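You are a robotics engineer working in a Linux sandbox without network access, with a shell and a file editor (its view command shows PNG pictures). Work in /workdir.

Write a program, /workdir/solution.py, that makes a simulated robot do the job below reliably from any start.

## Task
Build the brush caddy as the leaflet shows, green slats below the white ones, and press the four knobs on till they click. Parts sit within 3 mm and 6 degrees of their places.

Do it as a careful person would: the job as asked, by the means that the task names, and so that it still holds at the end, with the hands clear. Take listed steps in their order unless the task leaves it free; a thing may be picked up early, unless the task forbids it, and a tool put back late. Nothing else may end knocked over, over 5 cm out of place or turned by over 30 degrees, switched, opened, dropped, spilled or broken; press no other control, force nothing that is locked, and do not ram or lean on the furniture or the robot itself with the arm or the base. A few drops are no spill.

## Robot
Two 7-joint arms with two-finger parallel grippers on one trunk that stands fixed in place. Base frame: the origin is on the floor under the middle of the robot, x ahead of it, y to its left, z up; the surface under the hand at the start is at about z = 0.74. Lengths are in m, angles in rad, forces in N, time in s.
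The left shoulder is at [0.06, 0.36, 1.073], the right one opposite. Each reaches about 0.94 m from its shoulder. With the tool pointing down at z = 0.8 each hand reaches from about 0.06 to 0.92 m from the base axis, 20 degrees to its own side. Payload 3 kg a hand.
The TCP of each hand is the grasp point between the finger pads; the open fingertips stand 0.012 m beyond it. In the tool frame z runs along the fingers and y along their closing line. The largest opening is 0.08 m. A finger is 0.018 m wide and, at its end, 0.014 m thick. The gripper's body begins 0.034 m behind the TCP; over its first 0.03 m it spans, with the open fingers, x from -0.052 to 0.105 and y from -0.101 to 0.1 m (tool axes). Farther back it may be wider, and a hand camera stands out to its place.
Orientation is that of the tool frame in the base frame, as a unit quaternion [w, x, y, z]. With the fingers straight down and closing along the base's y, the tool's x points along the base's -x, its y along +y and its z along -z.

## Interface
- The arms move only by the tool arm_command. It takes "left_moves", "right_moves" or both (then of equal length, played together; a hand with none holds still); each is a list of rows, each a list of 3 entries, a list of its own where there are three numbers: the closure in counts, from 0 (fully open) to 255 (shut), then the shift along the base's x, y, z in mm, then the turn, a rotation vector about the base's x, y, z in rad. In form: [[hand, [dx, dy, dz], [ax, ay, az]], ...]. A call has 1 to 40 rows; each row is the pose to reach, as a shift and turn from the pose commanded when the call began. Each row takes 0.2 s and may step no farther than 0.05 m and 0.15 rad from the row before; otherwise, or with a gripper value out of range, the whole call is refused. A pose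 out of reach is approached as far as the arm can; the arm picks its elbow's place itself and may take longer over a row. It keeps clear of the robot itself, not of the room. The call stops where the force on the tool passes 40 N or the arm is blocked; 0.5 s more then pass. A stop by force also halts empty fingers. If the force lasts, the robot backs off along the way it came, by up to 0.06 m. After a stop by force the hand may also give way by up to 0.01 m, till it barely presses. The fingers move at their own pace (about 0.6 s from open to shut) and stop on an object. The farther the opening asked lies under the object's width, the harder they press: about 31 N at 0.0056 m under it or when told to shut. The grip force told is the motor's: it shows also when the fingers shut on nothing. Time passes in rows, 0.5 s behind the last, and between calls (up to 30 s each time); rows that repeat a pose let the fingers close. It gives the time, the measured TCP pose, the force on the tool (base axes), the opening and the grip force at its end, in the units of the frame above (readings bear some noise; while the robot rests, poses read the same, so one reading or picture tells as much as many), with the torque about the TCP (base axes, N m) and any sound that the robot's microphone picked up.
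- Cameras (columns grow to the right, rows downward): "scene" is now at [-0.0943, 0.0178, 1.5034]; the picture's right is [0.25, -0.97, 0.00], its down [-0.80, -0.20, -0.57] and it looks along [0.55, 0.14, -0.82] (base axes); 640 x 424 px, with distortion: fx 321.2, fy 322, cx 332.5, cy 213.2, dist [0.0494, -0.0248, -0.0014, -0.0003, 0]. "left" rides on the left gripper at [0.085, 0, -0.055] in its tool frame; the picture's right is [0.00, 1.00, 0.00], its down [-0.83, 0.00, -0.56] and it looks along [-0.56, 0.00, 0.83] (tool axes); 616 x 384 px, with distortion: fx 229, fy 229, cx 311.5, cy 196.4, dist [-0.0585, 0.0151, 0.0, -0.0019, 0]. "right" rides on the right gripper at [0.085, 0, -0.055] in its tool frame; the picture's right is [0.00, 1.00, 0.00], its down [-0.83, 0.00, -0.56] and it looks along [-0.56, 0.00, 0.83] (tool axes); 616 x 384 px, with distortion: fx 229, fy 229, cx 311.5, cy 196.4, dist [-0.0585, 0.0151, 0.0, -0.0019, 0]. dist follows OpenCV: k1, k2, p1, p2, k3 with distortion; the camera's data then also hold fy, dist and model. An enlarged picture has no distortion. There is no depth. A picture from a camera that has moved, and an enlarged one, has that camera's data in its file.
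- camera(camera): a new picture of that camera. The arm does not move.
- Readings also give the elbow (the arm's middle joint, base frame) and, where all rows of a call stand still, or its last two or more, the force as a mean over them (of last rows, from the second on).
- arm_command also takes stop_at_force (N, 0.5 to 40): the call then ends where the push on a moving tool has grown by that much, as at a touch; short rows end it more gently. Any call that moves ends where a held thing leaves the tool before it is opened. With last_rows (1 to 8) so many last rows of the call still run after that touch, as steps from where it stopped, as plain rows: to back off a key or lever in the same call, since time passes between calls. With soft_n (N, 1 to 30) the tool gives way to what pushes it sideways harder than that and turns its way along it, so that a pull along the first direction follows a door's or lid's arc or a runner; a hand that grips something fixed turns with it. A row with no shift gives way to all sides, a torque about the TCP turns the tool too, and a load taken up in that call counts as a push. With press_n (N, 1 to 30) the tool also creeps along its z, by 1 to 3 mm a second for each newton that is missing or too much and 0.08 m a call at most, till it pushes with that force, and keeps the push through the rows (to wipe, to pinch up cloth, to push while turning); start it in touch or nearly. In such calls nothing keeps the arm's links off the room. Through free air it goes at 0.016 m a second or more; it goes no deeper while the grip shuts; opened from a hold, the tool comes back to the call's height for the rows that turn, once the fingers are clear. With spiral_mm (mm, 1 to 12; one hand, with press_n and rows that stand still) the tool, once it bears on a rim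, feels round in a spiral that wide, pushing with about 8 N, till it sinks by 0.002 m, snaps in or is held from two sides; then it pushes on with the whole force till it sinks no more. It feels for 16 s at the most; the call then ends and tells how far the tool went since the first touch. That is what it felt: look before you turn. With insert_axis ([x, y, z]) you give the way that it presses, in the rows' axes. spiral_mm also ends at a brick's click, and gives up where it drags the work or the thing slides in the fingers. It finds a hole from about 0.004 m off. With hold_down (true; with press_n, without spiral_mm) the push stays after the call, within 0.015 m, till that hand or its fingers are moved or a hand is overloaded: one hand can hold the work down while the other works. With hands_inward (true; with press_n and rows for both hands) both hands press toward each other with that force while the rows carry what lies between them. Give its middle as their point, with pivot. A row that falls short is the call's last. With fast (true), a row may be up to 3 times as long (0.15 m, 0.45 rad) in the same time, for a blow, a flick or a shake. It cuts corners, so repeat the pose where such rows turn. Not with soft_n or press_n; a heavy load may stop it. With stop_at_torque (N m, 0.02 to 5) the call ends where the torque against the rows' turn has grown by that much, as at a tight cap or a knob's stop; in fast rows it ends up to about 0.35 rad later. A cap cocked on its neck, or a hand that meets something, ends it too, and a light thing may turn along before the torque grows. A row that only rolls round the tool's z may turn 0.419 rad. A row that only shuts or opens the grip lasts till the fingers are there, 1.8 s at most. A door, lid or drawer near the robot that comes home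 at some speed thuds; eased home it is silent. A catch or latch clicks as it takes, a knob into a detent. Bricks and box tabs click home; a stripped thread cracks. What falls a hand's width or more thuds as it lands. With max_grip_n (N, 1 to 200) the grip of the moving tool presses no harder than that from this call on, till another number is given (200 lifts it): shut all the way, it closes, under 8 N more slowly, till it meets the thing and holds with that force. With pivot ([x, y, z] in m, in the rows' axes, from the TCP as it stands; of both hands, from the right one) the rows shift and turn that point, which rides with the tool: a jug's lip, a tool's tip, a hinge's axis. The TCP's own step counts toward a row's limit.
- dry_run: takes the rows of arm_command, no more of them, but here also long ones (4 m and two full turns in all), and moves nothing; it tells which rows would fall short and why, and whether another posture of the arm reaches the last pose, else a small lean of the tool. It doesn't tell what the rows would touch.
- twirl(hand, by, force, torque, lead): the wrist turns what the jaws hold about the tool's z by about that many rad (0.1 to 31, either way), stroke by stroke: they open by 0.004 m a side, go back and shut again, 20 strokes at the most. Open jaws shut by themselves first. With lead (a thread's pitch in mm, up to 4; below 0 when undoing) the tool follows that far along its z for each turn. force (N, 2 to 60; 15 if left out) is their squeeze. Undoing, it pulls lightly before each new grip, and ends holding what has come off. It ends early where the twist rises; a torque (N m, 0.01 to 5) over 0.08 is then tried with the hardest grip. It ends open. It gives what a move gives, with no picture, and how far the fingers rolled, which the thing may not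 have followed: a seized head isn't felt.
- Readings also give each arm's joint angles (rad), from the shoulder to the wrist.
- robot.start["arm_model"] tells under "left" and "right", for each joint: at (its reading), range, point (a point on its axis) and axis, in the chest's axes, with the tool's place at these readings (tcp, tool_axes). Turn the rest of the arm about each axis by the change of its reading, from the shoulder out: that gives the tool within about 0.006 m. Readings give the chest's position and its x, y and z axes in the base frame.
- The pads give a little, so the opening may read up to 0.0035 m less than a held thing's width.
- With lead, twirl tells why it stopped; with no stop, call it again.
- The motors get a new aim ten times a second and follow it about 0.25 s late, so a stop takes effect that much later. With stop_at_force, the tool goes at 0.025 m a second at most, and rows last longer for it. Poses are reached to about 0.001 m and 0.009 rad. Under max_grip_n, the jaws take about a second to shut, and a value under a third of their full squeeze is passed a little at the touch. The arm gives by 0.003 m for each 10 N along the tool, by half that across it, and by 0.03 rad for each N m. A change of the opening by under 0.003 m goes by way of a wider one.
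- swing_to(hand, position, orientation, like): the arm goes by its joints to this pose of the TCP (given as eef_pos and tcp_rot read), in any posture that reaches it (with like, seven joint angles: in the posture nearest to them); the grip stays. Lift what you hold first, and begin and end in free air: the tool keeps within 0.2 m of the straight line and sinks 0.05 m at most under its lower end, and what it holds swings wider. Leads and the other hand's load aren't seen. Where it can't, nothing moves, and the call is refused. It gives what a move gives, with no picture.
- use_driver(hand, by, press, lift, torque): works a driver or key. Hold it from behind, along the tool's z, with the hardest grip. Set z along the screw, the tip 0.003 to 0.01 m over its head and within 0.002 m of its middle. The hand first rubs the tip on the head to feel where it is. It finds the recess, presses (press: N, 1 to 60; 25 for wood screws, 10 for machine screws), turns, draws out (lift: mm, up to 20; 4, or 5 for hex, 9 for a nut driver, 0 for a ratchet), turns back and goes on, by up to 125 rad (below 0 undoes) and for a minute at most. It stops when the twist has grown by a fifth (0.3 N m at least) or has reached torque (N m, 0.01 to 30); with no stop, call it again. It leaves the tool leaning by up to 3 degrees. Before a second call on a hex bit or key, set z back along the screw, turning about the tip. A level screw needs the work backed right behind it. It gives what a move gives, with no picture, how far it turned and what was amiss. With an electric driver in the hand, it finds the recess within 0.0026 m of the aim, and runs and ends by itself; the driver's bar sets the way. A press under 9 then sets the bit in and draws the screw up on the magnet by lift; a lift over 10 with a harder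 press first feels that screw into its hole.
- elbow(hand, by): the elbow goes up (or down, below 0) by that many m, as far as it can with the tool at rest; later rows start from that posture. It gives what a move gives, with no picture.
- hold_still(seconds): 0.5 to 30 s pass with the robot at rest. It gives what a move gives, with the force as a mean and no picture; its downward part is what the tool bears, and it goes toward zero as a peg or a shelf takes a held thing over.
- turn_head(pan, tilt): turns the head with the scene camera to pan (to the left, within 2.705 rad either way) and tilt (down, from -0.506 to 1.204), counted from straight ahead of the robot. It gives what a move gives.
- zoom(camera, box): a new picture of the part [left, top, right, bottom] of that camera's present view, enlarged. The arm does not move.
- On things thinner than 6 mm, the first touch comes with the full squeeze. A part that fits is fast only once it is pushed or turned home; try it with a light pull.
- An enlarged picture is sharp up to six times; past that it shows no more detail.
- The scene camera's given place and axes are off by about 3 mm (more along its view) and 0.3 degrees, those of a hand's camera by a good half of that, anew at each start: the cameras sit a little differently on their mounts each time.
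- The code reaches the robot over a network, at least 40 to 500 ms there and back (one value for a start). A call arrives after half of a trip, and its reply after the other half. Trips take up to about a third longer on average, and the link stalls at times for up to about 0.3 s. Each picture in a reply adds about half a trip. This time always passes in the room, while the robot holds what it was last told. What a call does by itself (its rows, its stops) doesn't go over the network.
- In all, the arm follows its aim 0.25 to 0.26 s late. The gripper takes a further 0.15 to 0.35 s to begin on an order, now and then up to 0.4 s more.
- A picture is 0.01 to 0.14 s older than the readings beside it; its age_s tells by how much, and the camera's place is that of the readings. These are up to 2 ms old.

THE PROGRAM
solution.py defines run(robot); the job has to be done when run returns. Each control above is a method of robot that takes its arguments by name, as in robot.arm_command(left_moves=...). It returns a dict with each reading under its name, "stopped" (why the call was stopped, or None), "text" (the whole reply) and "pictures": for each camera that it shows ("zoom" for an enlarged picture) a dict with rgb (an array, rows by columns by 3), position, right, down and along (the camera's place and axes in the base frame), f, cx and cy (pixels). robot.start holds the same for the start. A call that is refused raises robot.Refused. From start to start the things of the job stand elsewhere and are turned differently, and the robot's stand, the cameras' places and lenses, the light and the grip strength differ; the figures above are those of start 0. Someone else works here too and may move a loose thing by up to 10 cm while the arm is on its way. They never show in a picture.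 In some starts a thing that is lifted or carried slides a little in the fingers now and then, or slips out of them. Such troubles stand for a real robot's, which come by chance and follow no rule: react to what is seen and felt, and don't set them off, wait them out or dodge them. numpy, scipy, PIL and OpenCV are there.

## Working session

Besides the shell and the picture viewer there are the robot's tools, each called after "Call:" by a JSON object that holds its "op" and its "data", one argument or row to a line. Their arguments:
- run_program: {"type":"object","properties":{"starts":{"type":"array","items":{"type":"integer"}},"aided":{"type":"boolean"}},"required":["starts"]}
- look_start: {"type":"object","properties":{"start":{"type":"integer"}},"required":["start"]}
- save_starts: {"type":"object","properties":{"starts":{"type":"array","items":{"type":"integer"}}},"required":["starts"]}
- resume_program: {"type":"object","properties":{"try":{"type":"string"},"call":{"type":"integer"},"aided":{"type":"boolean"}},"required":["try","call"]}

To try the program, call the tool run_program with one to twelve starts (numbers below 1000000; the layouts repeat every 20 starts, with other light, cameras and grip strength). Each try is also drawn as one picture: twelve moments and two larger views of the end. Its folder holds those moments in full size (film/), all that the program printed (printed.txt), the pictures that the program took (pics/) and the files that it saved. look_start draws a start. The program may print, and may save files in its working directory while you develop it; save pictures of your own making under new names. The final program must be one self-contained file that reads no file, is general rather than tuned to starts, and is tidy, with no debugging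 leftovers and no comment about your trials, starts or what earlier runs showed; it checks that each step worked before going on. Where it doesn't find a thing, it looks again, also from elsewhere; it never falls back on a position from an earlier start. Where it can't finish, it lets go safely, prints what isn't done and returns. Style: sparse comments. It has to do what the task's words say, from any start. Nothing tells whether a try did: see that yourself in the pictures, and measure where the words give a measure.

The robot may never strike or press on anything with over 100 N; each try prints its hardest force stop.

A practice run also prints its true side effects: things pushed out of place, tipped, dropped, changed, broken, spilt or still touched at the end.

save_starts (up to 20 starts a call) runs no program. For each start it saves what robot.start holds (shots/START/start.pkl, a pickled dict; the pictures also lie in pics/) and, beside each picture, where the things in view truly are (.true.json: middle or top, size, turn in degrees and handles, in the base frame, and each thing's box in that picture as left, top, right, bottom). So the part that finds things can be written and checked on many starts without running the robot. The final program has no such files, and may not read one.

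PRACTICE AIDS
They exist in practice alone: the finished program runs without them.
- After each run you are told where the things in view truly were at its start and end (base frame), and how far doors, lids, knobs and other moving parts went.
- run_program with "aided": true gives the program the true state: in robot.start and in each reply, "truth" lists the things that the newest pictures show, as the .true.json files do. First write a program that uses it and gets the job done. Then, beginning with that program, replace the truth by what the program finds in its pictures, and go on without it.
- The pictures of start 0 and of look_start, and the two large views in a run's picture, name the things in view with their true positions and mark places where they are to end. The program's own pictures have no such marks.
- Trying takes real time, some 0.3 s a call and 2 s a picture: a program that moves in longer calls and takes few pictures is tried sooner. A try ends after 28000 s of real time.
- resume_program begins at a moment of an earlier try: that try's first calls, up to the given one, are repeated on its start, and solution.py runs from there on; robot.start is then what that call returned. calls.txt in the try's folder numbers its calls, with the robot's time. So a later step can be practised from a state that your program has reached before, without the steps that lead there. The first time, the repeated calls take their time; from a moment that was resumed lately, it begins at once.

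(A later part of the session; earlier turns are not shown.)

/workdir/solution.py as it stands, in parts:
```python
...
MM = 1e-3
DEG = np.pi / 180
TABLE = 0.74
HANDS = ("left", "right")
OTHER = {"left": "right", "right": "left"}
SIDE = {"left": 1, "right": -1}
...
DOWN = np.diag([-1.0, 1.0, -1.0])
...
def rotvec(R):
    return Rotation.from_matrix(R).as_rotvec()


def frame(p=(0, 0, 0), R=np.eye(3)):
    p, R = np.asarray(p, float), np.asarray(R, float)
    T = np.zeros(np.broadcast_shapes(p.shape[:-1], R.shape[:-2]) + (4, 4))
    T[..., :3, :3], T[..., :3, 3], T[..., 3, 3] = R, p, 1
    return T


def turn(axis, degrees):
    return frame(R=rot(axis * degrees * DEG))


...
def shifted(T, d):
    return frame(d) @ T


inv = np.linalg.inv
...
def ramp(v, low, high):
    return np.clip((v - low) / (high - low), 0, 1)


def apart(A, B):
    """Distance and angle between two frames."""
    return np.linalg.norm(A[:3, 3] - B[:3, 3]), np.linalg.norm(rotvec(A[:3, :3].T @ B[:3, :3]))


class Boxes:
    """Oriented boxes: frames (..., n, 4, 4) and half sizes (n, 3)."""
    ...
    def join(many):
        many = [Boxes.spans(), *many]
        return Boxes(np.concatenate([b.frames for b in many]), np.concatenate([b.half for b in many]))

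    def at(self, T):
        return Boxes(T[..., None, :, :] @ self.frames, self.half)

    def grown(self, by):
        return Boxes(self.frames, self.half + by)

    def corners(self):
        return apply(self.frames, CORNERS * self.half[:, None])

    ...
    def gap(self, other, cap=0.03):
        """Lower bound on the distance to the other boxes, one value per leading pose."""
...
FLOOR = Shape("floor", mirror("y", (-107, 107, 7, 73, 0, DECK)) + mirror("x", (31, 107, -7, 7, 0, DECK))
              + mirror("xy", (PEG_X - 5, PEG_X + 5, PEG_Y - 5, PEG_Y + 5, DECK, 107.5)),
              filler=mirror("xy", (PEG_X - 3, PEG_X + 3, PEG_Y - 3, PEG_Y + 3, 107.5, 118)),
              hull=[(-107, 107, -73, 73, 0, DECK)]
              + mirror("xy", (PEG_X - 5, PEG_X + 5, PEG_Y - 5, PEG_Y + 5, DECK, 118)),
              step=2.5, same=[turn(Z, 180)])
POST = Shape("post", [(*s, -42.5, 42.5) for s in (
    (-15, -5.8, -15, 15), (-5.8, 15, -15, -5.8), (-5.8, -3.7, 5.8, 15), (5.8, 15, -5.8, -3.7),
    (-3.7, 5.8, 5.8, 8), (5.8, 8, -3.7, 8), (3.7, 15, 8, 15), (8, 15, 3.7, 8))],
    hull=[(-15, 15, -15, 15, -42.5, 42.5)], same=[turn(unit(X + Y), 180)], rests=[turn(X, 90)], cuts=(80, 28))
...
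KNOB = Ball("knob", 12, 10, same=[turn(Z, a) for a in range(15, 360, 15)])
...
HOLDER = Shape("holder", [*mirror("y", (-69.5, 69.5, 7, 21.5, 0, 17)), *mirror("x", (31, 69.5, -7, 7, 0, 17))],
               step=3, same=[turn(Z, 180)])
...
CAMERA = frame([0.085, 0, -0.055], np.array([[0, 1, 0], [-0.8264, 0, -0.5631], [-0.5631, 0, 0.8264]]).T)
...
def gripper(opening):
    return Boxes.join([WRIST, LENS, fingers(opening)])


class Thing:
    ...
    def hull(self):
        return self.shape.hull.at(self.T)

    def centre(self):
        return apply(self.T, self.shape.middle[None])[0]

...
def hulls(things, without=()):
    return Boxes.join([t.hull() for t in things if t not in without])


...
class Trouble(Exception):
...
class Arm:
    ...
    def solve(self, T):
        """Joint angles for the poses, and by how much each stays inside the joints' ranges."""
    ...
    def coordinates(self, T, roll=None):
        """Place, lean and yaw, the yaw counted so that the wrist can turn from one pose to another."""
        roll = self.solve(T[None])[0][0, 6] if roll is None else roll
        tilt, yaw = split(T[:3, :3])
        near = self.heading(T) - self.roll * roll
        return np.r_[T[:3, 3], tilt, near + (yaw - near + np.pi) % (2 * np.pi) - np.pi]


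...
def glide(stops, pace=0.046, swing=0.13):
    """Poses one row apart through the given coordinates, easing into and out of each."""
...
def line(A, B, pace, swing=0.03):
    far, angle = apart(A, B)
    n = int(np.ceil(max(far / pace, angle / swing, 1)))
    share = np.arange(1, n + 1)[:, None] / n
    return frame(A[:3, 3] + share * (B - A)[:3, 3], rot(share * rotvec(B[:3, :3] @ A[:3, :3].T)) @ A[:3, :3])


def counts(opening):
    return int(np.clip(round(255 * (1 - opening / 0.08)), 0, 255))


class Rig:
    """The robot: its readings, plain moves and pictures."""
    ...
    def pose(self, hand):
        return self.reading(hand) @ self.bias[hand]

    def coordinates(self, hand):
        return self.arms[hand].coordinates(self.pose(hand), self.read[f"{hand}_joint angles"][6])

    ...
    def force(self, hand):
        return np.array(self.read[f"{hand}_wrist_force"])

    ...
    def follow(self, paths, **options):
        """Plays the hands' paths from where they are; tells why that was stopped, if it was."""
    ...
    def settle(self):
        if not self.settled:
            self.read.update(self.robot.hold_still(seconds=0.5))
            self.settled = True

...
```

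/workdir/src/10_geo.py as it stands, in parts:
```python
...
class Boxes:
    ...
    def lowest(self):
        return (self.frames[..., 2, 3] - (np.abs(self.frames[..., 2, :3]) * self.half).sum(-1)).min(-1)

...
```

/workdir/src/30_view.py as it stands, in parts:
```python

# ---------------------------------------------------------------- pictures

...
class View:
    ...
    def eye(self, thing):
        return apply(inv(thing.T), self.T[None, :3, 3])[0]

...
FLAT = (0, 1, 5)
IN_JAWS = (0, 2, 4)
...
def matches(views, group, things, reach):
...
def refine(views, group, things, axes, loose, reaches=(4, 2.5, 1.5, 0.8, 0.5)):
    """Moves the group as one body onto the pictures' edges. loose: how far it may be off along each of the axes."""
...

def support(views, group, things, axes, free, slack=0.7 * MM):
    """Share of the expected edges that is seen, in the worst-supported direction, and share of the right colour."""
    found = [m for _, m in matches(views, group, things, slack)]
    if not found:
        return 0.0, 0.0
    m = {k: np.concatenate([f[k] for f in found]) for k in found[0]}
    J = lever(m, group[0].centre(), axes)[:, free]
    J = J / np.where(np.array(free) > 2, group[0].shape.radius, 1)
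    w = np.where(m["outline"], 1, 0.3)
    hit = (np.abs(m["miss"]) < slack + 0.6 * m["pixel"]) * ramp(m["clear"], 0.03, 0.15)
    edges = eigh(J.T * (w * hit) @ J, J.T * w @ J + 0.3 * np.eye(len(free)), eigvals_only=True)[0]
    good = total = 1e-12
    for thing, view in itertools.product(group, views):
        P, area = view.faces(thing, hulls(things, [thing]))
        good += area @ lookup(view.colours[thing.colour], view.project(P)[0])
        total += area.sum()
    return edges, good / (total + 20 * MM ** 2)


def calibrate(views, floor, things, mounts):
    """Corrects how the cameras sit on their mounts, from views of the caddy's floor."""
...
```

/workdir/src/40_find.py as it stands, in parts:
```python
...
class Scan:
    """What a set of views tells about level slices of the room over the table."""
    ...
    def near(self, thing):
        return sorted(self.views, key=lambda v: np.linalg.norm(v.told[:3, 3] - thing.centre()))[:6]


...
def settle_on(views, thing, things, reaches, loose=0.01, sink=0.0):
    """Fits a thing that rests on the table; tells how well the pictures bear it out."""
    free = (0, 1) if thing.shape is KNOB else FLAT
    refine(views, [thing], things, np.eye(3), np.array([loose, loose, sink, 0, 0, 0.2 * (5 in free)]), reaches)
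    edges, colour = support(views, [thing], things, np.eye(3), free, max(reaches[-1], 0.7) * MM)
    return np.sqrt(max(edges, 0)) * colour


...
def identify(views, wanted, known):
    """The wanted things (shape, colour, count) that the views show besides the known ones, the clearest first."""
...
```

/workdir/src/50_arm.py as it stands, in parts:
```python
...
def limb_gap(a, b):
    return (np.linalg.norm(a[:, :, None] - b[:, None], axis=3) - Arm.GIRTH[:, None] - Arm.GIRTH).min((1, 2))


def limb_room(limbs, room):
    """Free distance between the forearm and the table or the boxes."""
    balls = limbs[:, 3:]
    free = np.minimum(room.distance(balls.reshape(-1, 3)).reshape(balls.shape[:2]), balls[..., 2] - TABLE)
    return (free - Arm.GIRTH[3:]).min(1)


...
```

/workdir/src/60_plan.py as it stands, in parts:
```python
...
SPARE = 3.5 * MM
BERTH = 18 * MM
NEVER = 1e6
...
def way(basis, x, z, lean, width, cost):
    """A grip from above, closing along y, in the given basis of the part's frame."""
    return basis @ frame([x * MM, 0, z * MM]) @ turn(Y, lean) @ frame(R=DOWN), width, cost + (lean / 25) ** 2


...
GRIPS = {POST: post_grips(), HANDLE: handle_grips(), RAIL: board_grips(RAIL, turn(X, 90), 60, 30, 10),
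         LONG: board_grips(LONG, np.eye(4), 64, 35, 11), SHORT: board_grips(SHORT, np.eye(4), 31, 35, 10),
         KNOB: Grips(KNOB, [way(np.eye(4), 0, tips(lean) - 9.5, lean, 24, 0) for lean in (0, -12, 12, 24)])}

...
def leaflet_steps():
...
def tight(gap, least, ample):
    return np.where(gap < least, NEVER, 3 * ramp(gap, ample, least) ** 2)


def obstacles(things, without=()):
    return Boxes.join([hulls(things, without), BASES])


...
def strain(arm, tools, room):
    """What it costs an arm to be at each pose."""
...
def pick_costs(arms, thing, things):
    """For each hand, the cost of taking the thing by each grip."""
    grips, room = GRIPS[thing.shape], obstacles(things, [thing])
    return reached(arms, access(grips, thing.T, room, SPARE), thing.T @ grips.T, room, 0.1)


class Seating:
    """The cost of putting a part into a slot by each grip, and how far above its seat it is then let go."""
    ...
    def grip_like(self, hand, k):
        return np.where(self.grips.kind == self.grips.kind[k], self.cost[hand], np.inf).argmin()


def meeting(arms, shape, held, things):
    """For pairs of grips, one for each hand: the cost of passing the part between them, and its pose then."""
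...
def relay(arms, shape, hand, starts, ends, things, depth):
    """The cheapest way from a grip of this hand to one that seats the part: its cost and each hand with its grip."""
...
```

```bash
cd /workdir
cat > dev/build.py <<'E'
import sys,glob,re
src=''.join(open(f).read() for f in sorted(glob.glob('/workdir/src/*.py')))
if sys.argv[1:]==['final']:
    src=''.join(l for l in src.splitlines(True) if not l.lstrip().startswith(('note(','DEBUG')))
else:
    src+='\n\n'+open('/workdir/dev/hooks.py').read()+''.join('\n\n'+open(f).read() for f in sys.argv[1:])
open('/workdir/solution.py','w').write(src); compile(src,'solution.py','exec'); print(len(src.splitlines()),'lines')
E
cat > dev/hooks.py <<'E'
import pickle, time, traceback
np.set_printoptions(precision=2, suppress=True, linewidth=200)
_J = []
_N = dict(calls=0, pics=0)
def note(*a):
    f = lambda x: f"{x:.2f}" if isinstance(x, float) else str(x)
    with open('log.txt', 'a') as o:
        o.write(f"{_J[0].rig.read['clock']:7.1f} c{_N['calls']} p{_N['pics']} " + ' '.join(map(f, a)) + '\n')
def delta(A, B):
    D = inv(A) @ B
    return f"d{(D[:3, 3] / MM).round(1)} r{(rotvec(D[:3, :3]) / DEG).round(1)}"
def state(job):
    idx = lambda t: job.things.index(t) if t in job.things else None
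    return dict(things=[(t.shape.name, t.colour, t.T.copy()) for t in job.things], mounts=dict(job.rig.mounts), bias=dict(job.rig.bias),
                closure=dict(job.rig.closure), slots=[idx(s.thing) for st in job.steps for s in st], calls=_N['calls'],
                held={h: (idx(t), G) for h, (t, G) in job.held.items()},
                read={k: v for k, v in job.rig.read.items() if k not in ('pictures', 'truth')})
class _Spy:
    def __init__(s, robot):
        s.r, s.start, s.Refused = robot, robot.start, robot.Refused
    def __getattr__(s, k):
        def call(**kw):
            r = getattr(s.r, k)(**kw)
            _N['calls'] += 1
            if k == 'zoom':
                _N['pics'] += 1
                p = dict(r['pictures']['zoom']); p['rgb'] = cv2.imencode('.jpg', p['rgb'], [1, 95])[1]
                with open('shots.pkl', 'ab') as o:
                    pickle.dump(dict(state(_J[0]), pic=p, hand=kw['camera'], n=_N['pics']), o)
            elif r.get('stopped') or r.get('sound') or 'click' in r['text'] or 'thud' in r['text']:
                note('   >', k, {a: b for a, b in kw.items() if 'moves' not in a}, r.get('stopped'), '|', r.get('sound'), [r.get(h + '_wrist_force') for h in HANDS if h + '_moves' in kw])
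            with open('replies.txt', 'a') as o:
                o.write(f"#{_N['calls']} {k} {({a: (len(b) if 'moves' in a else b) for a, b in kw.items()})}\n{r['text']}\n")
            return r
        return call
_init = Job.__init__
def _spied(self, robot):
    _J[:] = [self]
    _init(self, _Spy(robot))
Job.__init__ = _spied
E
cat > src/70_job.py <<'E'


# ---------------------------------------------------------------- moving about

PARKED = {h: frame([0.28, 0.56 * SIDE[h], 1.12], DOWN) for h in HANDS}
FINE = (4, 2.5, 1.5, 0.8, 0.5)


def look_pose(P, far, yaw, elevation):
    """The tool's pose that has its camera look at a point from that far, in that direction (degrees)."""
    lens = turn(Z, yaw) @ turn(Y, elevation - np.arcsin(CAMERA[2, 2]) / DEG) @ frame(R=DOWN @ CAMERA[:3, :3])
    return shifted(lens, P - far * lens[:3, 2]) @ inv(CAMERA)


def around(things, margin):
    return hulls(things).grown(margin).corners().reshape(-1, 3)


class Mover:
    """Moves the hands, and what they hold, among the known things."""

    def __init__(self, robot):
        self.rig = Rig(robot)
        self.arms, self.things, self.held = self.rig.arms, [], {}

    def carry(self):
        for hand, (thing, G) in self.held.items():
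            thing.T = self.rig.pose(hand) @ G

    def free(self, hand, path):
        """Free distance round the hand and its load at each pose."""
        other, load = OTHER[hand], [self.held[hand]] if hand in self.held else []
        room = Boxes.join([obstacles(self.things, [t for t, _ in load]), gripper(self.rig.width(other)).at(self.rig.pose(other))])
        body = Boxes.join([gripper(self.rig.width(hand)), *(t.shape.hull.at(G) for t, G in load)]).at(path)
        return np.minimum(body.gap(room), body.lowest() - TABLE)

    def clear_of(self, hand, T, least=0.0, way=Z):
        """The nearest pose from T along that way, at least that far, with free room all round."""
        column = shifted(T, (least + np.arange(0, 0.2, 0.005))[:, None] * way)
        return column[np.argmax(self.free(hand, column) > BERTH)]

    def route(self, hand, goal):
        arm, other = self.arms[hand], OTHER[hand]
        a, b = self.rig.coordinates(hand), arm.coordinates(goal)
        far_limbs = self.arms[other].limbs(np.array([self.rig.read[f"{other}_joint angles"]]))
        room = obstacles(self.things)
        for via, height in itertools.product((None, (0.42, 0.2), (0.32, 0.42), (0.55, 0.35)), (0, 0.92, 0.98, 1.05, 1.12, 1.2)):
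            level = max(height, a[2], b[2]) if height else max(min(a[2], b[2]), min(max(a[2], b[2]), 1.0))
            stops = [np.r_[c[:2], max(c[2], level), c[3:]] for c in (a, b)]
            if via:
                stops.insert(1, np.r_[via[0], via[1] * SIDE[hand], level, 0, 0, 0, (a[6] + b[6]) / 2])
            stops = np.array([a, *stops, b])
            fine = glide(stops, 0.02, 0.08)
            q, play = arm.solve(fine)
            limbs = arm.limbs(q)
            if (play.min() > 0.03 and np.abs(np.diff(q[:, 6])).max(initial=0) < 1 and limb_room(limbs, room).min() > -0.005
                    and limb_gap(limbs, far_limbs).min() > 0 and self.free(hand, fine).min() > BERTH - 5 * MM):
                return glide(stops)
        return None

    def travel(self, hand, goal):
        far, angle = apart(self.rig.pose(hand), goal)
        if far < 0.01 and angle < 0.05:
            return
        self.back_off(hand)
        path = self.route(hand, goal)
        if path is None:
            raise Trouble(f"the {hand} hand has no free way")
        stopped = self.rig.follow({hand: path})
        self.rig.settle()
        self.carry()
        far, angle = apart(self.rig.pose(hand), goal)
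        note("  travel", hand, len(path), goal[:3, 3], "off", far / MM, angle / DEG, "dq", np.abs(self.arms[hand].solve(goal[None])[0][0] - self.rig.read[f"{hand}_joint angles"]).max())
        if stopped or far > 0.015 or angle > 0.08:
            raise Trouble(f"the {hand} hand did not get through ({stopped})")

    def ease(self, hand, goal, pace=4 * MM, guard=6):
        """A slow straight move that ends at a touch; tells whether it went all the way."""
        stopped = self.rig.follow({hand: line(self.rig.pose(hand), goal, pace)}, soft_n=30, stop_at_force=guard)
        self.carry()
        return not stopped

    def back_off(self, hand, least=0.0, way=Z):
        T = self.rig.pose(hand)
        if least or self.free(hand, T) < BERTH - 4 * MM:
            if not self.ease(hand, self.clear_of(hand, T, least, way), 5 * MM, 12):
                raise Trouble(f"the {hand} hand caught on something")

    def park(self, hand):
        self.travel(hand, PARKED[hand])

    def jaws(self, hand, opening):
        self.rig.closure[hand] = counts(opening)
        self.rig.follow({hand: self.rig.pose(hand)[None]})

    def picture(self, hand, points=None):
        view = self.rig.picture(hand, points)
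        self.carry()
        return view

    def glance(self, hand, points, far, yaws, elevation):
        """A picture of the points from about one of these directions; None if the hand gets to no such place."""
        P = (points.min(0) + points.max(0)) / 2
        grid = np.array(list(itertools.product(yaws, range(-45, 46, 15), range(-30, 31, 15), (1, 1.3))))
        grid = grid[(elevation + grid[:, 2] > 25) & (elevation + grid[:, 2] < 100)]
        tools = np.array([look_pose(P, far * more, yaw + aside, elevation + up) for yaw, aside, up, more in grid])
        cost = (np.linalg.norm(grid[:, 1:3], axis=1) / 10 + grid[:, 3] * 5 + tight(self.free(hand, tools), 0.025, 0.03)
                + strain(self.arms[hand], tools, obstacles(self.things)))
        self.back_off(hand)
        for k in np.argsort(cost)[:8]:
            if cost[k] < NEVER / 2 and self.route(hand, tools[k]) is not None:
                self.travel(hand, tools[k])
                return self.picture(hand, points)
        return None


# ---------------------------------------------------------------- the job

class Job(Mover):
    def __init__(self, robot):
        super().__init__(robot)
        self.steps, self.floor = leaflet_steps(), None

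    def caddy(self):
        return [self.floor, *(slot.thing for step in self.steps for slot in step if slot.thing)]

    def survey(self):
        """Pictures of the whole table from well above it."""
        def go(goals):
            paths = {h: glide(np.array([self.rig.coordinates(h), self.arms[h].coordinates(T)])) for h, T in goals.items()}
            if self.rig.follow(paths):
                raise Trouble("the arms were stopped over the table")

        views = []
        go({h: frame([*self.rig.pose(h)[:2, 3], 1.12], DOWN) for h in HANDS})
        for x, y in ((0.36, 0.14), (0.62, 0.14), (0.62, -0.14), (0.36, -0.14)):
            go({h: look_pose(np.array([x, y + 0.28 * SIDE[h], 1.17]), 0, 0, 78) for h in HANDS})
            views += [self.picture(h) for h in HANDS]
        go(PARKED)
        return views

    def prepare(self):
        overview = self.survey()
        self.things = identify(overview, SETTING + PARTS, [])
        note("found", len(self.things), min(getattr(t, "fit", 1) for t in self.things))
        self.floor = next(t for t in self.things if t.shape is FLOOR)
        views = []
        for hand in HANDS:
            for yaw, elevation in ((40, 85), (-35, 60), (-110, 75), (-175, 85)):
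                views.append(self.glance(hand, around([self.floor], 0.005), 0.35, [yaw * SIDE[hand]], elevation))
            self.park(hand)
        calibrate([v for v in views if v], self.floor, self.things, self.rig.mounts)
        note("calibrated", [bool(v) for v in views], *(delta(np.eye(4), self.rig.mounts[h]) for h in HANDS))
        scan = Scan(overview)
        for thing in self.things:
            if thing.shape not in (FLOOR, HOLDER):
                settle_on(scan.near(thing), thing, self.things, (3, 2, 1.5), 0.005)

    def spot(self, view, thing):
        """Fits a loose thing to a close view; tells whether it is still about there."""
        start, tried = thing.T, []
        for yaw in range(0, 360, 90 if thing.shape is POST else 360):
            thing.T = start @ turn(Z, yaw)
            fit = settle_on([view], thing, self.things, FINE, 0.005)
            tried.append((agreement([view], thing, self.things), yaw, fit, thing.T))
        note("  spot", thing, [(round(a, 2), round(f, 2)) for a, _, f, _ in tried], delta(start, max(tried)[3]))
        _, _, fit, T = max(tried)
        thing.T = T if fit > 0.4 else start
        return fit > 0.4

    def fit_caddy(self, views):
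        before = self.floor.T
        refine(views, self.caddy(), self.things, np.eye(3), np.array([0.003, 0.003, 0, 0, 0, 0.02]), FINE)
        note("  caddy", delta(before, self.floor.T), np.array(support(views, self.caddy(), self.things, np.eye(3), FLAT)))

    def fit_held(self, views, hand):
        thing, before = self.held[hand]
        tool = self.rig.pose(hand)
        loose = np.array([0.004, 0.0005, 0.004, 0.005, 0.08, 0.005]) * [1, 1, 1, *[thing.shape is not KNOB] * 3]
        refine(views, [thing], self.things, tool[:3, :3], loose, FINE)
        self.held[hand] = thing, inv(tool) @ thing.T
        note("  held", delta(before, self.held[hand][1]), np.array(support(views, [thing], self.things, tool[:3, :3], IN_JAWS)))

    def close_on(self, hand, thing, k):
        grips = GRIPS[thing.shape]
        self.jaws(hand, 0)
        note("  closed", self.rig.width(hand) / MM, self.rig.force(hand), delta(inv(grips.T[k]), inv(self.rig.pose(hand)) @ thing.T))
        if not -4.5 * MM < self.rig.width(hand) - grips.width[k] < 2 * MM:
            self.jaws(hand, grips.width[k] + 2 * SPARE)
            raise Trouble(f"the grip on the {thing} failed")
        self.held[hand] = thing, inv(grips.T[k])

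    def pick(self, hand, thing, k):
        """Takes the thing by that grip; gives up if it turns out to lie otherwise."""
        grips, planned = GRIPS[thing.shape], thing.T
        self.park(OTHER[hand])
        self.rig.closure[hand] = counts(grips.width[k] + 2 * SPARE)
        self.travel(hand, self.clear_of(hand, thing.T @ grips.T[k], 0.045))
        if not self.spot(self.picture(hand, around([thing], 0.01)), thing):
            raise Trouble(f"the {thing} is not where it was")
        far, angle = apart(planned, thing.T)
        if far > 3 * MM or angle > 6 * DEG:
            return False
        goal = thing.T @ grips.T[k]
        self.ease(hand, shifted(goal, Z * (self.rig.pose(hand) - goal)[2, 3]))
        if not self.ease(hand, goal):
            raise Trouble(f"something is in the way at the {thing}")
        if not self.spot(self.picture(hand, around([thing], 0.005)), thing):
            raise Trouble(f"the {thing} is not where it was")
        if apart(self.rig.pose(hand), thing.T @ grips.T[k])[0] > 1.2 * MM:
            self.ease(hand, thing.T @ grips.T[k], 2 * MM)
        self.close_on(hand, thing, k)
        self.back_off(hand, 0.03)
        return True

    def hand_over(self, giver, k):
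        taker = OTHER[giver]
        thing, G = self.held[giver]
        grips = GRIPS[thing.shape]
        others = [t for t in self.things if t is not thing]
        cost, T = meeting(self.arms, thing.shape, {giver: inv(G)[None], taker: grips.T[k][None]}, others)
        note("  meeting", cost, T[0, :3, 3])
        if cost[0] > NEVER / 2:
            raise Trouble(f"the hands cannot pass the {thing}")
        self.travel(giver, T[0] @ inv(G))
        self.rig.closure[taker] = counts(grips.width[k] + 2 * SPARE)
        goal = thing.T @ grips.T[k]
        self.travel(taker, self.clear_of(taker, goal, 0.06, -goal[:3, 2]))
        for back in (None, 0.03, 0):
            if back != 0.03:
                self.fit_held([self.picture(taker, around([thing], 0.01))], giver)
            goal = thing.T @ grips.T[k]
            back = (goal - self.rig.pose(taker))[:3, 3] @ goal[:3, 2] if back is None else back
            if not self.ease(taker, goal @ frame([0, 0, -back])):
                raise Trouble(f"the hands touched while passing the {thing}")
        width = self.rig.width(giver)
        self.close_on(taker, thing, k)
        del self.held[giver]
        self.jaws(giver, width + 2 * SPARE + 1 * MM)
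        self.back_off(giver, 0.04, -self.rig.pose(giver)[:3, 2])
        self.park(giver)

    def seat(self, hand, k, slot, seating):
        thing, G = self.held[hand]
        grips, j = GRIPS[thing.shape], seating.grip_like(hand, k)
        self.held[hand] = thing, G @ grips.T[k] @ inv(grips.T[j])
        short = seating.short[j]

        def tool(height):
            return shifted(self.floor.T @ slot.T, height * Z) @ inv(self.held[hand][1])

        def height():
            return (thing.T - self.floor.T @ slot.T)[2, 3]

        self.travel(hand, self.clear_of(hand, tool(slot.entry), 0.01))
        for above in (0.006, 0.003):
            view = self.picture(hand)
            self.fit_held([view], hand)
            self.fit_caddy([view])
            self.ease(hand, tool(height()))
            self.ease(hand, tool(slot.entry + above))
        note("  aimed", delta(tool(slot.entry + above), self.rig.pose(hand)))
        self.ease(hand, tool(short or -1.5 * MM), 2.5 * MM, 4)
        note("  down", height() / MM, "of", short / MM, self.rig.force(hand))
        if thing.shape is KNOB:
            for push in (10, 20, 30):
                self.rig.follow({hand: np.array([self.rig.pose(hand)] * 10)}, press_n=push, insert_axis=[0, 0, -1])
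                self.carry()
                note("  press", push, height() / MM, self.rig.force(hand), self.rig.read["text"][-300:])
                if "click" in self.rig.read["text"]:
                    break
        elif height() > short + 3 * MM:
            raise Trouble(f"the {thing} does not go in")
        del self.held[hand]
        self.jaws(hand, grips.width[j] + 6 * MM)
        slot.thing, thing.T = thing, self.floor.T @ slot.T
        self.back_off(hand, 0.03)
        view = self.picture(hand)
        self.fit_caddy([view])
        refine([view], [thing], self.things, np.eye(3), np.array([1, 1, 4, 10, 10, 50]) * MM, FINE)
        note("  seated", delta(self.floor.T @ slot.T, thing.T), np.array(support([view], [thing], self.things, np.eye(3), (0, 1, 2))))
        thing.T = self.floor.T @ slot.T

    def fill(self, slot):
        while not slot.thing:
            seating = Seating(self.arms, slot, self.floor, self.things)
            parts = [t for t in self.things if t not in self.caddy() and (t.shape, t.colour) == (slot.shape, slot.colour)]
            starts = {t: pick_costs(self.arms, t, self.things) for t in parts}
            for depth in (1, 2):
                cost, chain, thing = min(((*relay(self.arms, t.shape, h, starts[t][h], seating.ends, [x for x in self.things if x is not t], depth), t)
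                                          for t in parts for h in HANDS), key=lambda plan: plan[0])
                if cost < NEVER / 2:
                    break
            else:
                raise Trouble(f"no way to take a {slot}")
            note("PLAN", thing, thing.centre(), cost, chain)
            if self.pick(chain[0][0], thing, chain[0][1]):
                for (giver, _), (_, k) in zip(chain, chain[1:]):
                    self.hand_over(giver, k)
                self.seat(*chain[-1], slot, seating)

    def build(self):
        self.prepare()
        for step in self.steps:
            for slot in step:
                self.fill(slot)


def run(robot):
    job = Job(robot)
    try:
        job.build()
    except Trouble as trouble:
        note("TROUBLE", trouble)
        print(trouble)
E
python3 - <<'E'
s=open('/workdir/src/30_view.py').read()
s=s.replace('''def support(views,''','''def hits(m, slack):
    return (np.abs(m["miss"]) < slack + 0.6 * m["pixel"]) * ramp(m["clear"], 0.03, 0.15)


def agreement(views, thing, things, slack=0.5 * MM):
    """Share of the thing's expected edges that is seen."""
    seen = np.concatenate([[0], *(hits(m, slack) for _, m in matches(views, [thing], things, slack))])
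    return seen.mean()


def support(views,''')
s=s.replace('''    hit = (np.abs(m["miss"]) < slack + 0.6 * m["pixel"]) * ramp(m["clear"], 0.03, 0.15)
    edges = eigh(J.T * (w * hit) @ J,''','''    edges = eigh(J.T * (w * hits(m, slack)) @ J,''')
open('/workdir/src/30_view.py','w').write(s)
s=open('/workdir/src/60_plan.py').read()
s=s.replace("for lean in (0, -12, 12, 24)])","for lean in range(-42, 43, 14)])")
open('/workdir/src/60_plan.py','w').write(s)
E
python3 dev/build.py; python3 - <<'E'
exec(open('/workdir/dev/tl.py').read()); exec(open('/workdir/src/70_job.py').read())
print(look_pose(np.array([.5,0,.8]),.3,30,70))
exec(open('/workdir/dev/e9.py').read()); print(look_pose(np.array([.5,0,.8]),.3,30*DEG,70*DEG))
E
```

```text
1458 lines
[[-0.84 -0.5  -0.21  0.47]
 [-0.48  0.87 -0.12 -0.02]
 [ 0.25  0.   -0.97  1.01]
 [ 0.    0.    0.    1.  ]]
[[-0.84 -0.5  -0.21  0.47]
 [-0.48  0.87 -0.12 -0.02]
 [ 0.25  0.   -0.97  1.01]
 [ 0.    0.    0.    1.  ]]
```

Call:
{"op": "run_program", "data": {
  "starts": [68,74,78,64]
}}

```text
start 68: the program ran to its end; ended at 132 s after 73 calls; force stops 1, the hardest at 40 N; side effects: cd post0 is still touched; picture: runs/014_start68/film.png
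truly, at the start (base frame, m): caddy floor middle [0.476, 0.102, 0.799], turned -84.0 degrees; grooved post middle [0.565, -0.299, 0.782], turned -126.0 degrees; grooved post middle [0.491, -0.401, 0.782], turned 64.0 degrees; grooved post middle [0.732, -0.131, 0.782], turned 69.0 degrees; grooved post middle [0.258, -0.268, 0.782], turned -1.0 degrees; long slat middle [0.286, 0.308, 0.746], turned 168.0 degrees; long slat middle [0.435, 0.357, 0.765], turned -92.0 degrees; long slat middle [0.481, 0.355, 0.765], turned -92.0 degrees; long slat middle [0.389, 0.358, 0.765], turned -92.0 degrees; short slat middle [0.457, -0.225, 0.746], turned 81.0 degrees; short slat middle [0.612, -0.127, 0.746], turned 166.0 degrees; short slat middle [0.267, -0.115, 0.746], turned 18.0 degrees; short slat middle [0.411, -0.382, 0.746], turned 81.0 degrees; handle board middle [0.554, 0.336, 0.821], turned -91.0 degrees; top rail middle [0.32, 0.172, 0.746], turned -153.0 degrees; top rail middle [0.275, 0.008, 0.746], turned 0.0 degrees
truly, at the end (base frame, m): caddy floor middle [0.477, 0.101, 0.799], turned -84.0 degrees; grooved post middle [0.411, 0.186, 0.889], turned -84.0 degrees; grooved post middle [0.491, -0.401, 0.782], turned 64.0 degrees; grooved post middle [0.732, -0.131, 0.782], turned 69.0 degrees; grooved post middle [0.258, -0.268, 0.782], turned -1.0 degrees; long slat middle [0.286, 0.308, 0.746], turned 168.0 degrees; long slat middle [0.435, 0.357, 0.765], turned -92.0 degrees; long slat middle [0.481, 0.355, 0.765], turned -92.0 degrees; long slat middle [0.389, 0.358, 0.765], turned -92.0 degrees; short slat middle [0.457, -0.225, 0.746], turned 81.0 degrees; short slat middle [0.612, -0.127, 0.746], turned 166.0 degrees; short slat middle [0.267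, -0.115, 0.746], turned 18.0 degrees; short slat middle [0.411, -0.382, 0.746], turned 81.0 degrees; handle board middle [0.554, 0.336, 0.821], turned -91.0 degrees; top rail middle [0.32, 0.172, 0.746], turned -153.0 degrees; top rail middle [0.275, 0.008, 0.746], turned 0.0 degrees
the post does not go in

start 74: the program ran to its end; ended at 466 s after 268 calls; force stops 0; side effects: cd short1 is still touched; picture: runs/014_start74/film.png
truly, at the start (base frame, m): caddy floor middle [0.573, 0.06, 0.799], turned -117.0 degrees; grooved post middle [0.417, 0.011, 0.782], turned -178.0 degrees; grooved post middle [0.727, -0.412, 0.782], turned -103.0 degrees; grooved post middle [0.588, -0.311, 0.782], turned -43.0 degrees; grooved post middle [0.35, -0.241, 0.782], turned -179.0 degrees; long slat middle [0.407, 0.293, 0.765], turned -90.0 degrees; long slat middle [0.499, 0.294, 0.765], turned -90.0 degrees; long slat middle [0.545, 0.294, 0.765], turned -90.0 degrees; long slat middle [0.326, 0.191, 0.746], turned 100.0 degrees; short slat middle [0.399, -0.139, 0.765], turned -96.0 degrees; short slat middle [0.45, -0.249, 0.746], turned -16.0 degrees; short slat middle [0.73, -0.294, 0.746], turned -67.0 degrees; short slat middle [0.338, -0.354, 0.746], turned 135.0 degrees; handle board middle [0.686, 0.305, 0.821], turned -84.0 degrees; top rail middle [0.268, 0.236, 0.746], turned 179.0 degrees; top rail middle [0.318, 0.013, 0.746], turned -11.0 degrees
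truly, at the end (base frame, m): caddy floor middle [0.573, 0.06, 0.799], turned -118.0 degrees; grooved post middle [0.565, 0.169, 0.794], turned -117.0 degrees; grooved post middle [0.581, -0.048, 0.794], turned 63.0 degrees; grooved post middle [0.667, 0.114, 0.794], turned 152.0 degrees; grooved post middle [0.479, 0.007, 0.794], turned -28.0 degrees; long slat middle [0.522, 0.088, 0.773], turned -118.0 degrees; long slat middle [0.624, 0.033, 0.773], turned 62.0 degrees; long slat middle [0.544, 0.294, 0.765], turned -90.0 degrees; long slat middle [0.326, 0.191, 0.746], turned 100.0 degrees; short slat middle [0.53, -0.021, 0.773], turned 151.0 degrees; short slat middle [0.614, 0.142, 0.857], turned -28.0 degrees; short slat middle [0.73, -0.294, 0.746], turned -67.0 degrees; short slat middle [0.338, -0.354, 0.746], turned 135.0 degrees; handle board middle [0.686, 0.305, 0.821], turned -84.0 degrees; top rail middle [0.268, 0.236, 0.746], turned 179.0 degrees; top rail middle [0.318, 0.013, 0.746], turned -11.0 degrees
the green short slat does not go in

start 78: the program ran to its end; ended at 169 s after 90 calls; force stops 0; side effects: none; picture: runs/014_start78/film.png
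truly, at the start (base frame, m): caddy floor middle [0.678, 0.051, 0.799], turned -125.0 degrees; grooved post middle [0.519, -0.073, 0.782], turned 72.0 degrees; grooved post middle [0.653, -0.295, 0.782], turned -119.0 degrees; grooved post middle [0.49, -0.445, 0.782], turned 52.0 degrees; grooved post middle [0.892, -0.268, 0.782], turned 58.0 degrees; long slat middle [0.508, 0.332, 0.765], turned -95.0 degrees; long slat middle [0.599, 0.325, 0.765], turned -95.0 degrees; long slat middle [0.645, 0.321, 0.765], turned -95.0 degrees; long slat middle [0.431, 0.354, 0.746], turned -111.0 degrees; short slat middle [0.466, -0.271, 0.746], turned -74.0 degrees; short slat middle [0.354, -0.163, 0.746], turned -79.0 degrees; short slat middle [0.699, -0.231, 0.746], turned -2.0 degrees; short slat middle [0.57, -0.315, 0.746], turned 99.0 degrees; handle board middle [0.719, 0.301, 0.821], turned -99.0 degrees; top rail middle [0.461, 0.107, 0.746], turned 122.0 degrees; top rail middle [0.436, -0.048, 0.746], turned 2.0 degrees
truly, at the end (base frame, m): caddy floor middle [0.678, 0.051, 0.799], turned -125.0 degrees; grooved post middle [0.746, 0.053, 0.767], turned 100.0 degrees; grooved post middle [0.673, -0.058, 0.794], turned 56.0 degrees; grooved post middle [0.49, -0.445, 0.782], turned 52.0 degrees; grooved post middle [0.892, -0.268, 0.782], turned 58.0 degrees; long slat middle [0.508, 0.332, 0.765], turned -95.0 degrees; long slat middle [0.599, 0.325, 0.765], turned -95.0 degrees; long slat middle [0.645, 0.321, 0.765], turned -95.0 degrees; long slat middle [0.431, 0.354, 0.746], turned -111.0 degrees; short slat middle [0.466, -0.271, 0.746], turned -74.0 degrees; short slat middle [0.354, -0.163, 0.746], turned -79.0 degrees; short slat middle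 [0.699, -0.231, 0.746], turned -2.0 degrees; short slat middle [0.57, -0.315, 0.746], turned 99.0 degrees; handle board middle [0.719, 0.301, 0.821], turned -99.0 degrees; top rail middle [0.461, 0.107, 0.746], turned 122.0 degrees; top rail middle [0.436, -0.048, 0.746], turned 2.0 degrees
the left hand did not get through (stopped in row 17 (left hand): the held thing left the tool; the commanded pose is now the measured one)

start 64: the program ran to its end; ended at 174 s after 98 calls; force stops 0; side effects: cd post0 is still touched; picture: runs/014_start64/film.png
truly, at the start (base frame, m): caddy floor middle [0.492, -0.029, 0.799], turned -120.0 degrees; grooved post middle [0.531, -0.234, 0.782], turned -15.0 degrees; grooved post middle [0.263, -0.335, 0.782], turned -86.0 degrees; grooved post middle [0.646, -0.368, 0.782], turned -115.0 degrees; grooved post middle [0.419, -0.465, 0.782], turned 124.0 degrees; long slat middle [0.357, 0.251, 0.765], turned -99.0 degrees; long slat middle [0.448, 0.237, 0.765], turned -99.0 degrees; long slat middle [0.222, 0.099, 0.746], turned 88.0 degrees; long slat middle [0.28, 0.248, 0.746], turned -80.0 degrees; short slat middle [0.467, -0.371, 0.746], turned -132.0 degrees; short slat middle [0.632, -0.452, 0.746], turned 164.0 degrees; short slat middle [0.604, -0.27, 0.746], turned 137.0 degrees; short slat middle [0.246, -0.07, 0.746], turned -92.0 degrees; handle board middle [0.567, 0.216, 0.821], turned -95.0 degrees; top rail middle [0.336, -0.067, 0.746], turned -179.0 degrees; top rail middle [0.284, -0.126, 0.746], turned -3.0 degrees
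truly, at the end (base frame, m): caddy floor middle [0.491, -0.029, 0.799], turned -120.0 degrees; grooved post middle [0.586, 0.021, 0.889], turned 150.0 degrees; grooved post middle [0.263, -0.335, 0.782], turned -86.0 degrees; grooved post middle [0.496, -0.138, 0.794], turned 60.0 degrees; grooved post middle [0.419, -0.465, 0.782], turned 124.0 degrees; long slat middle [0.357, 0.251, 0.765], turned -99.0 degrees; long slat middle [0.448, 0.237, 0.765], turned -99.0 degrees; long slat middle [0.222, 0.099, 0.746], turned 88.0 degrees; long slat middle [0.28, 0.248, 0.746], turned -80.0 degrees; short slat middle [0.467, -0.371, 0.746], turned -132.0 degrees; short slat middle [0.632, -0.452, 0.746], turned 164.0 degrees; short slat middle [0.604, -0.27, 0.746], turned 137.0 degrees; short slat middle [0.246, -0.07, 0.746], turned -92.0 degrees; handle board middle [0.567, 0.216, 0.821], turned -95.0 degrees; top rail middle [0.336, -0.067, 0.746], turned -179.0 degrees; top rail middle [0.284, -0.126, 0.746], turned -3.0 degrees
the post does not go in
```

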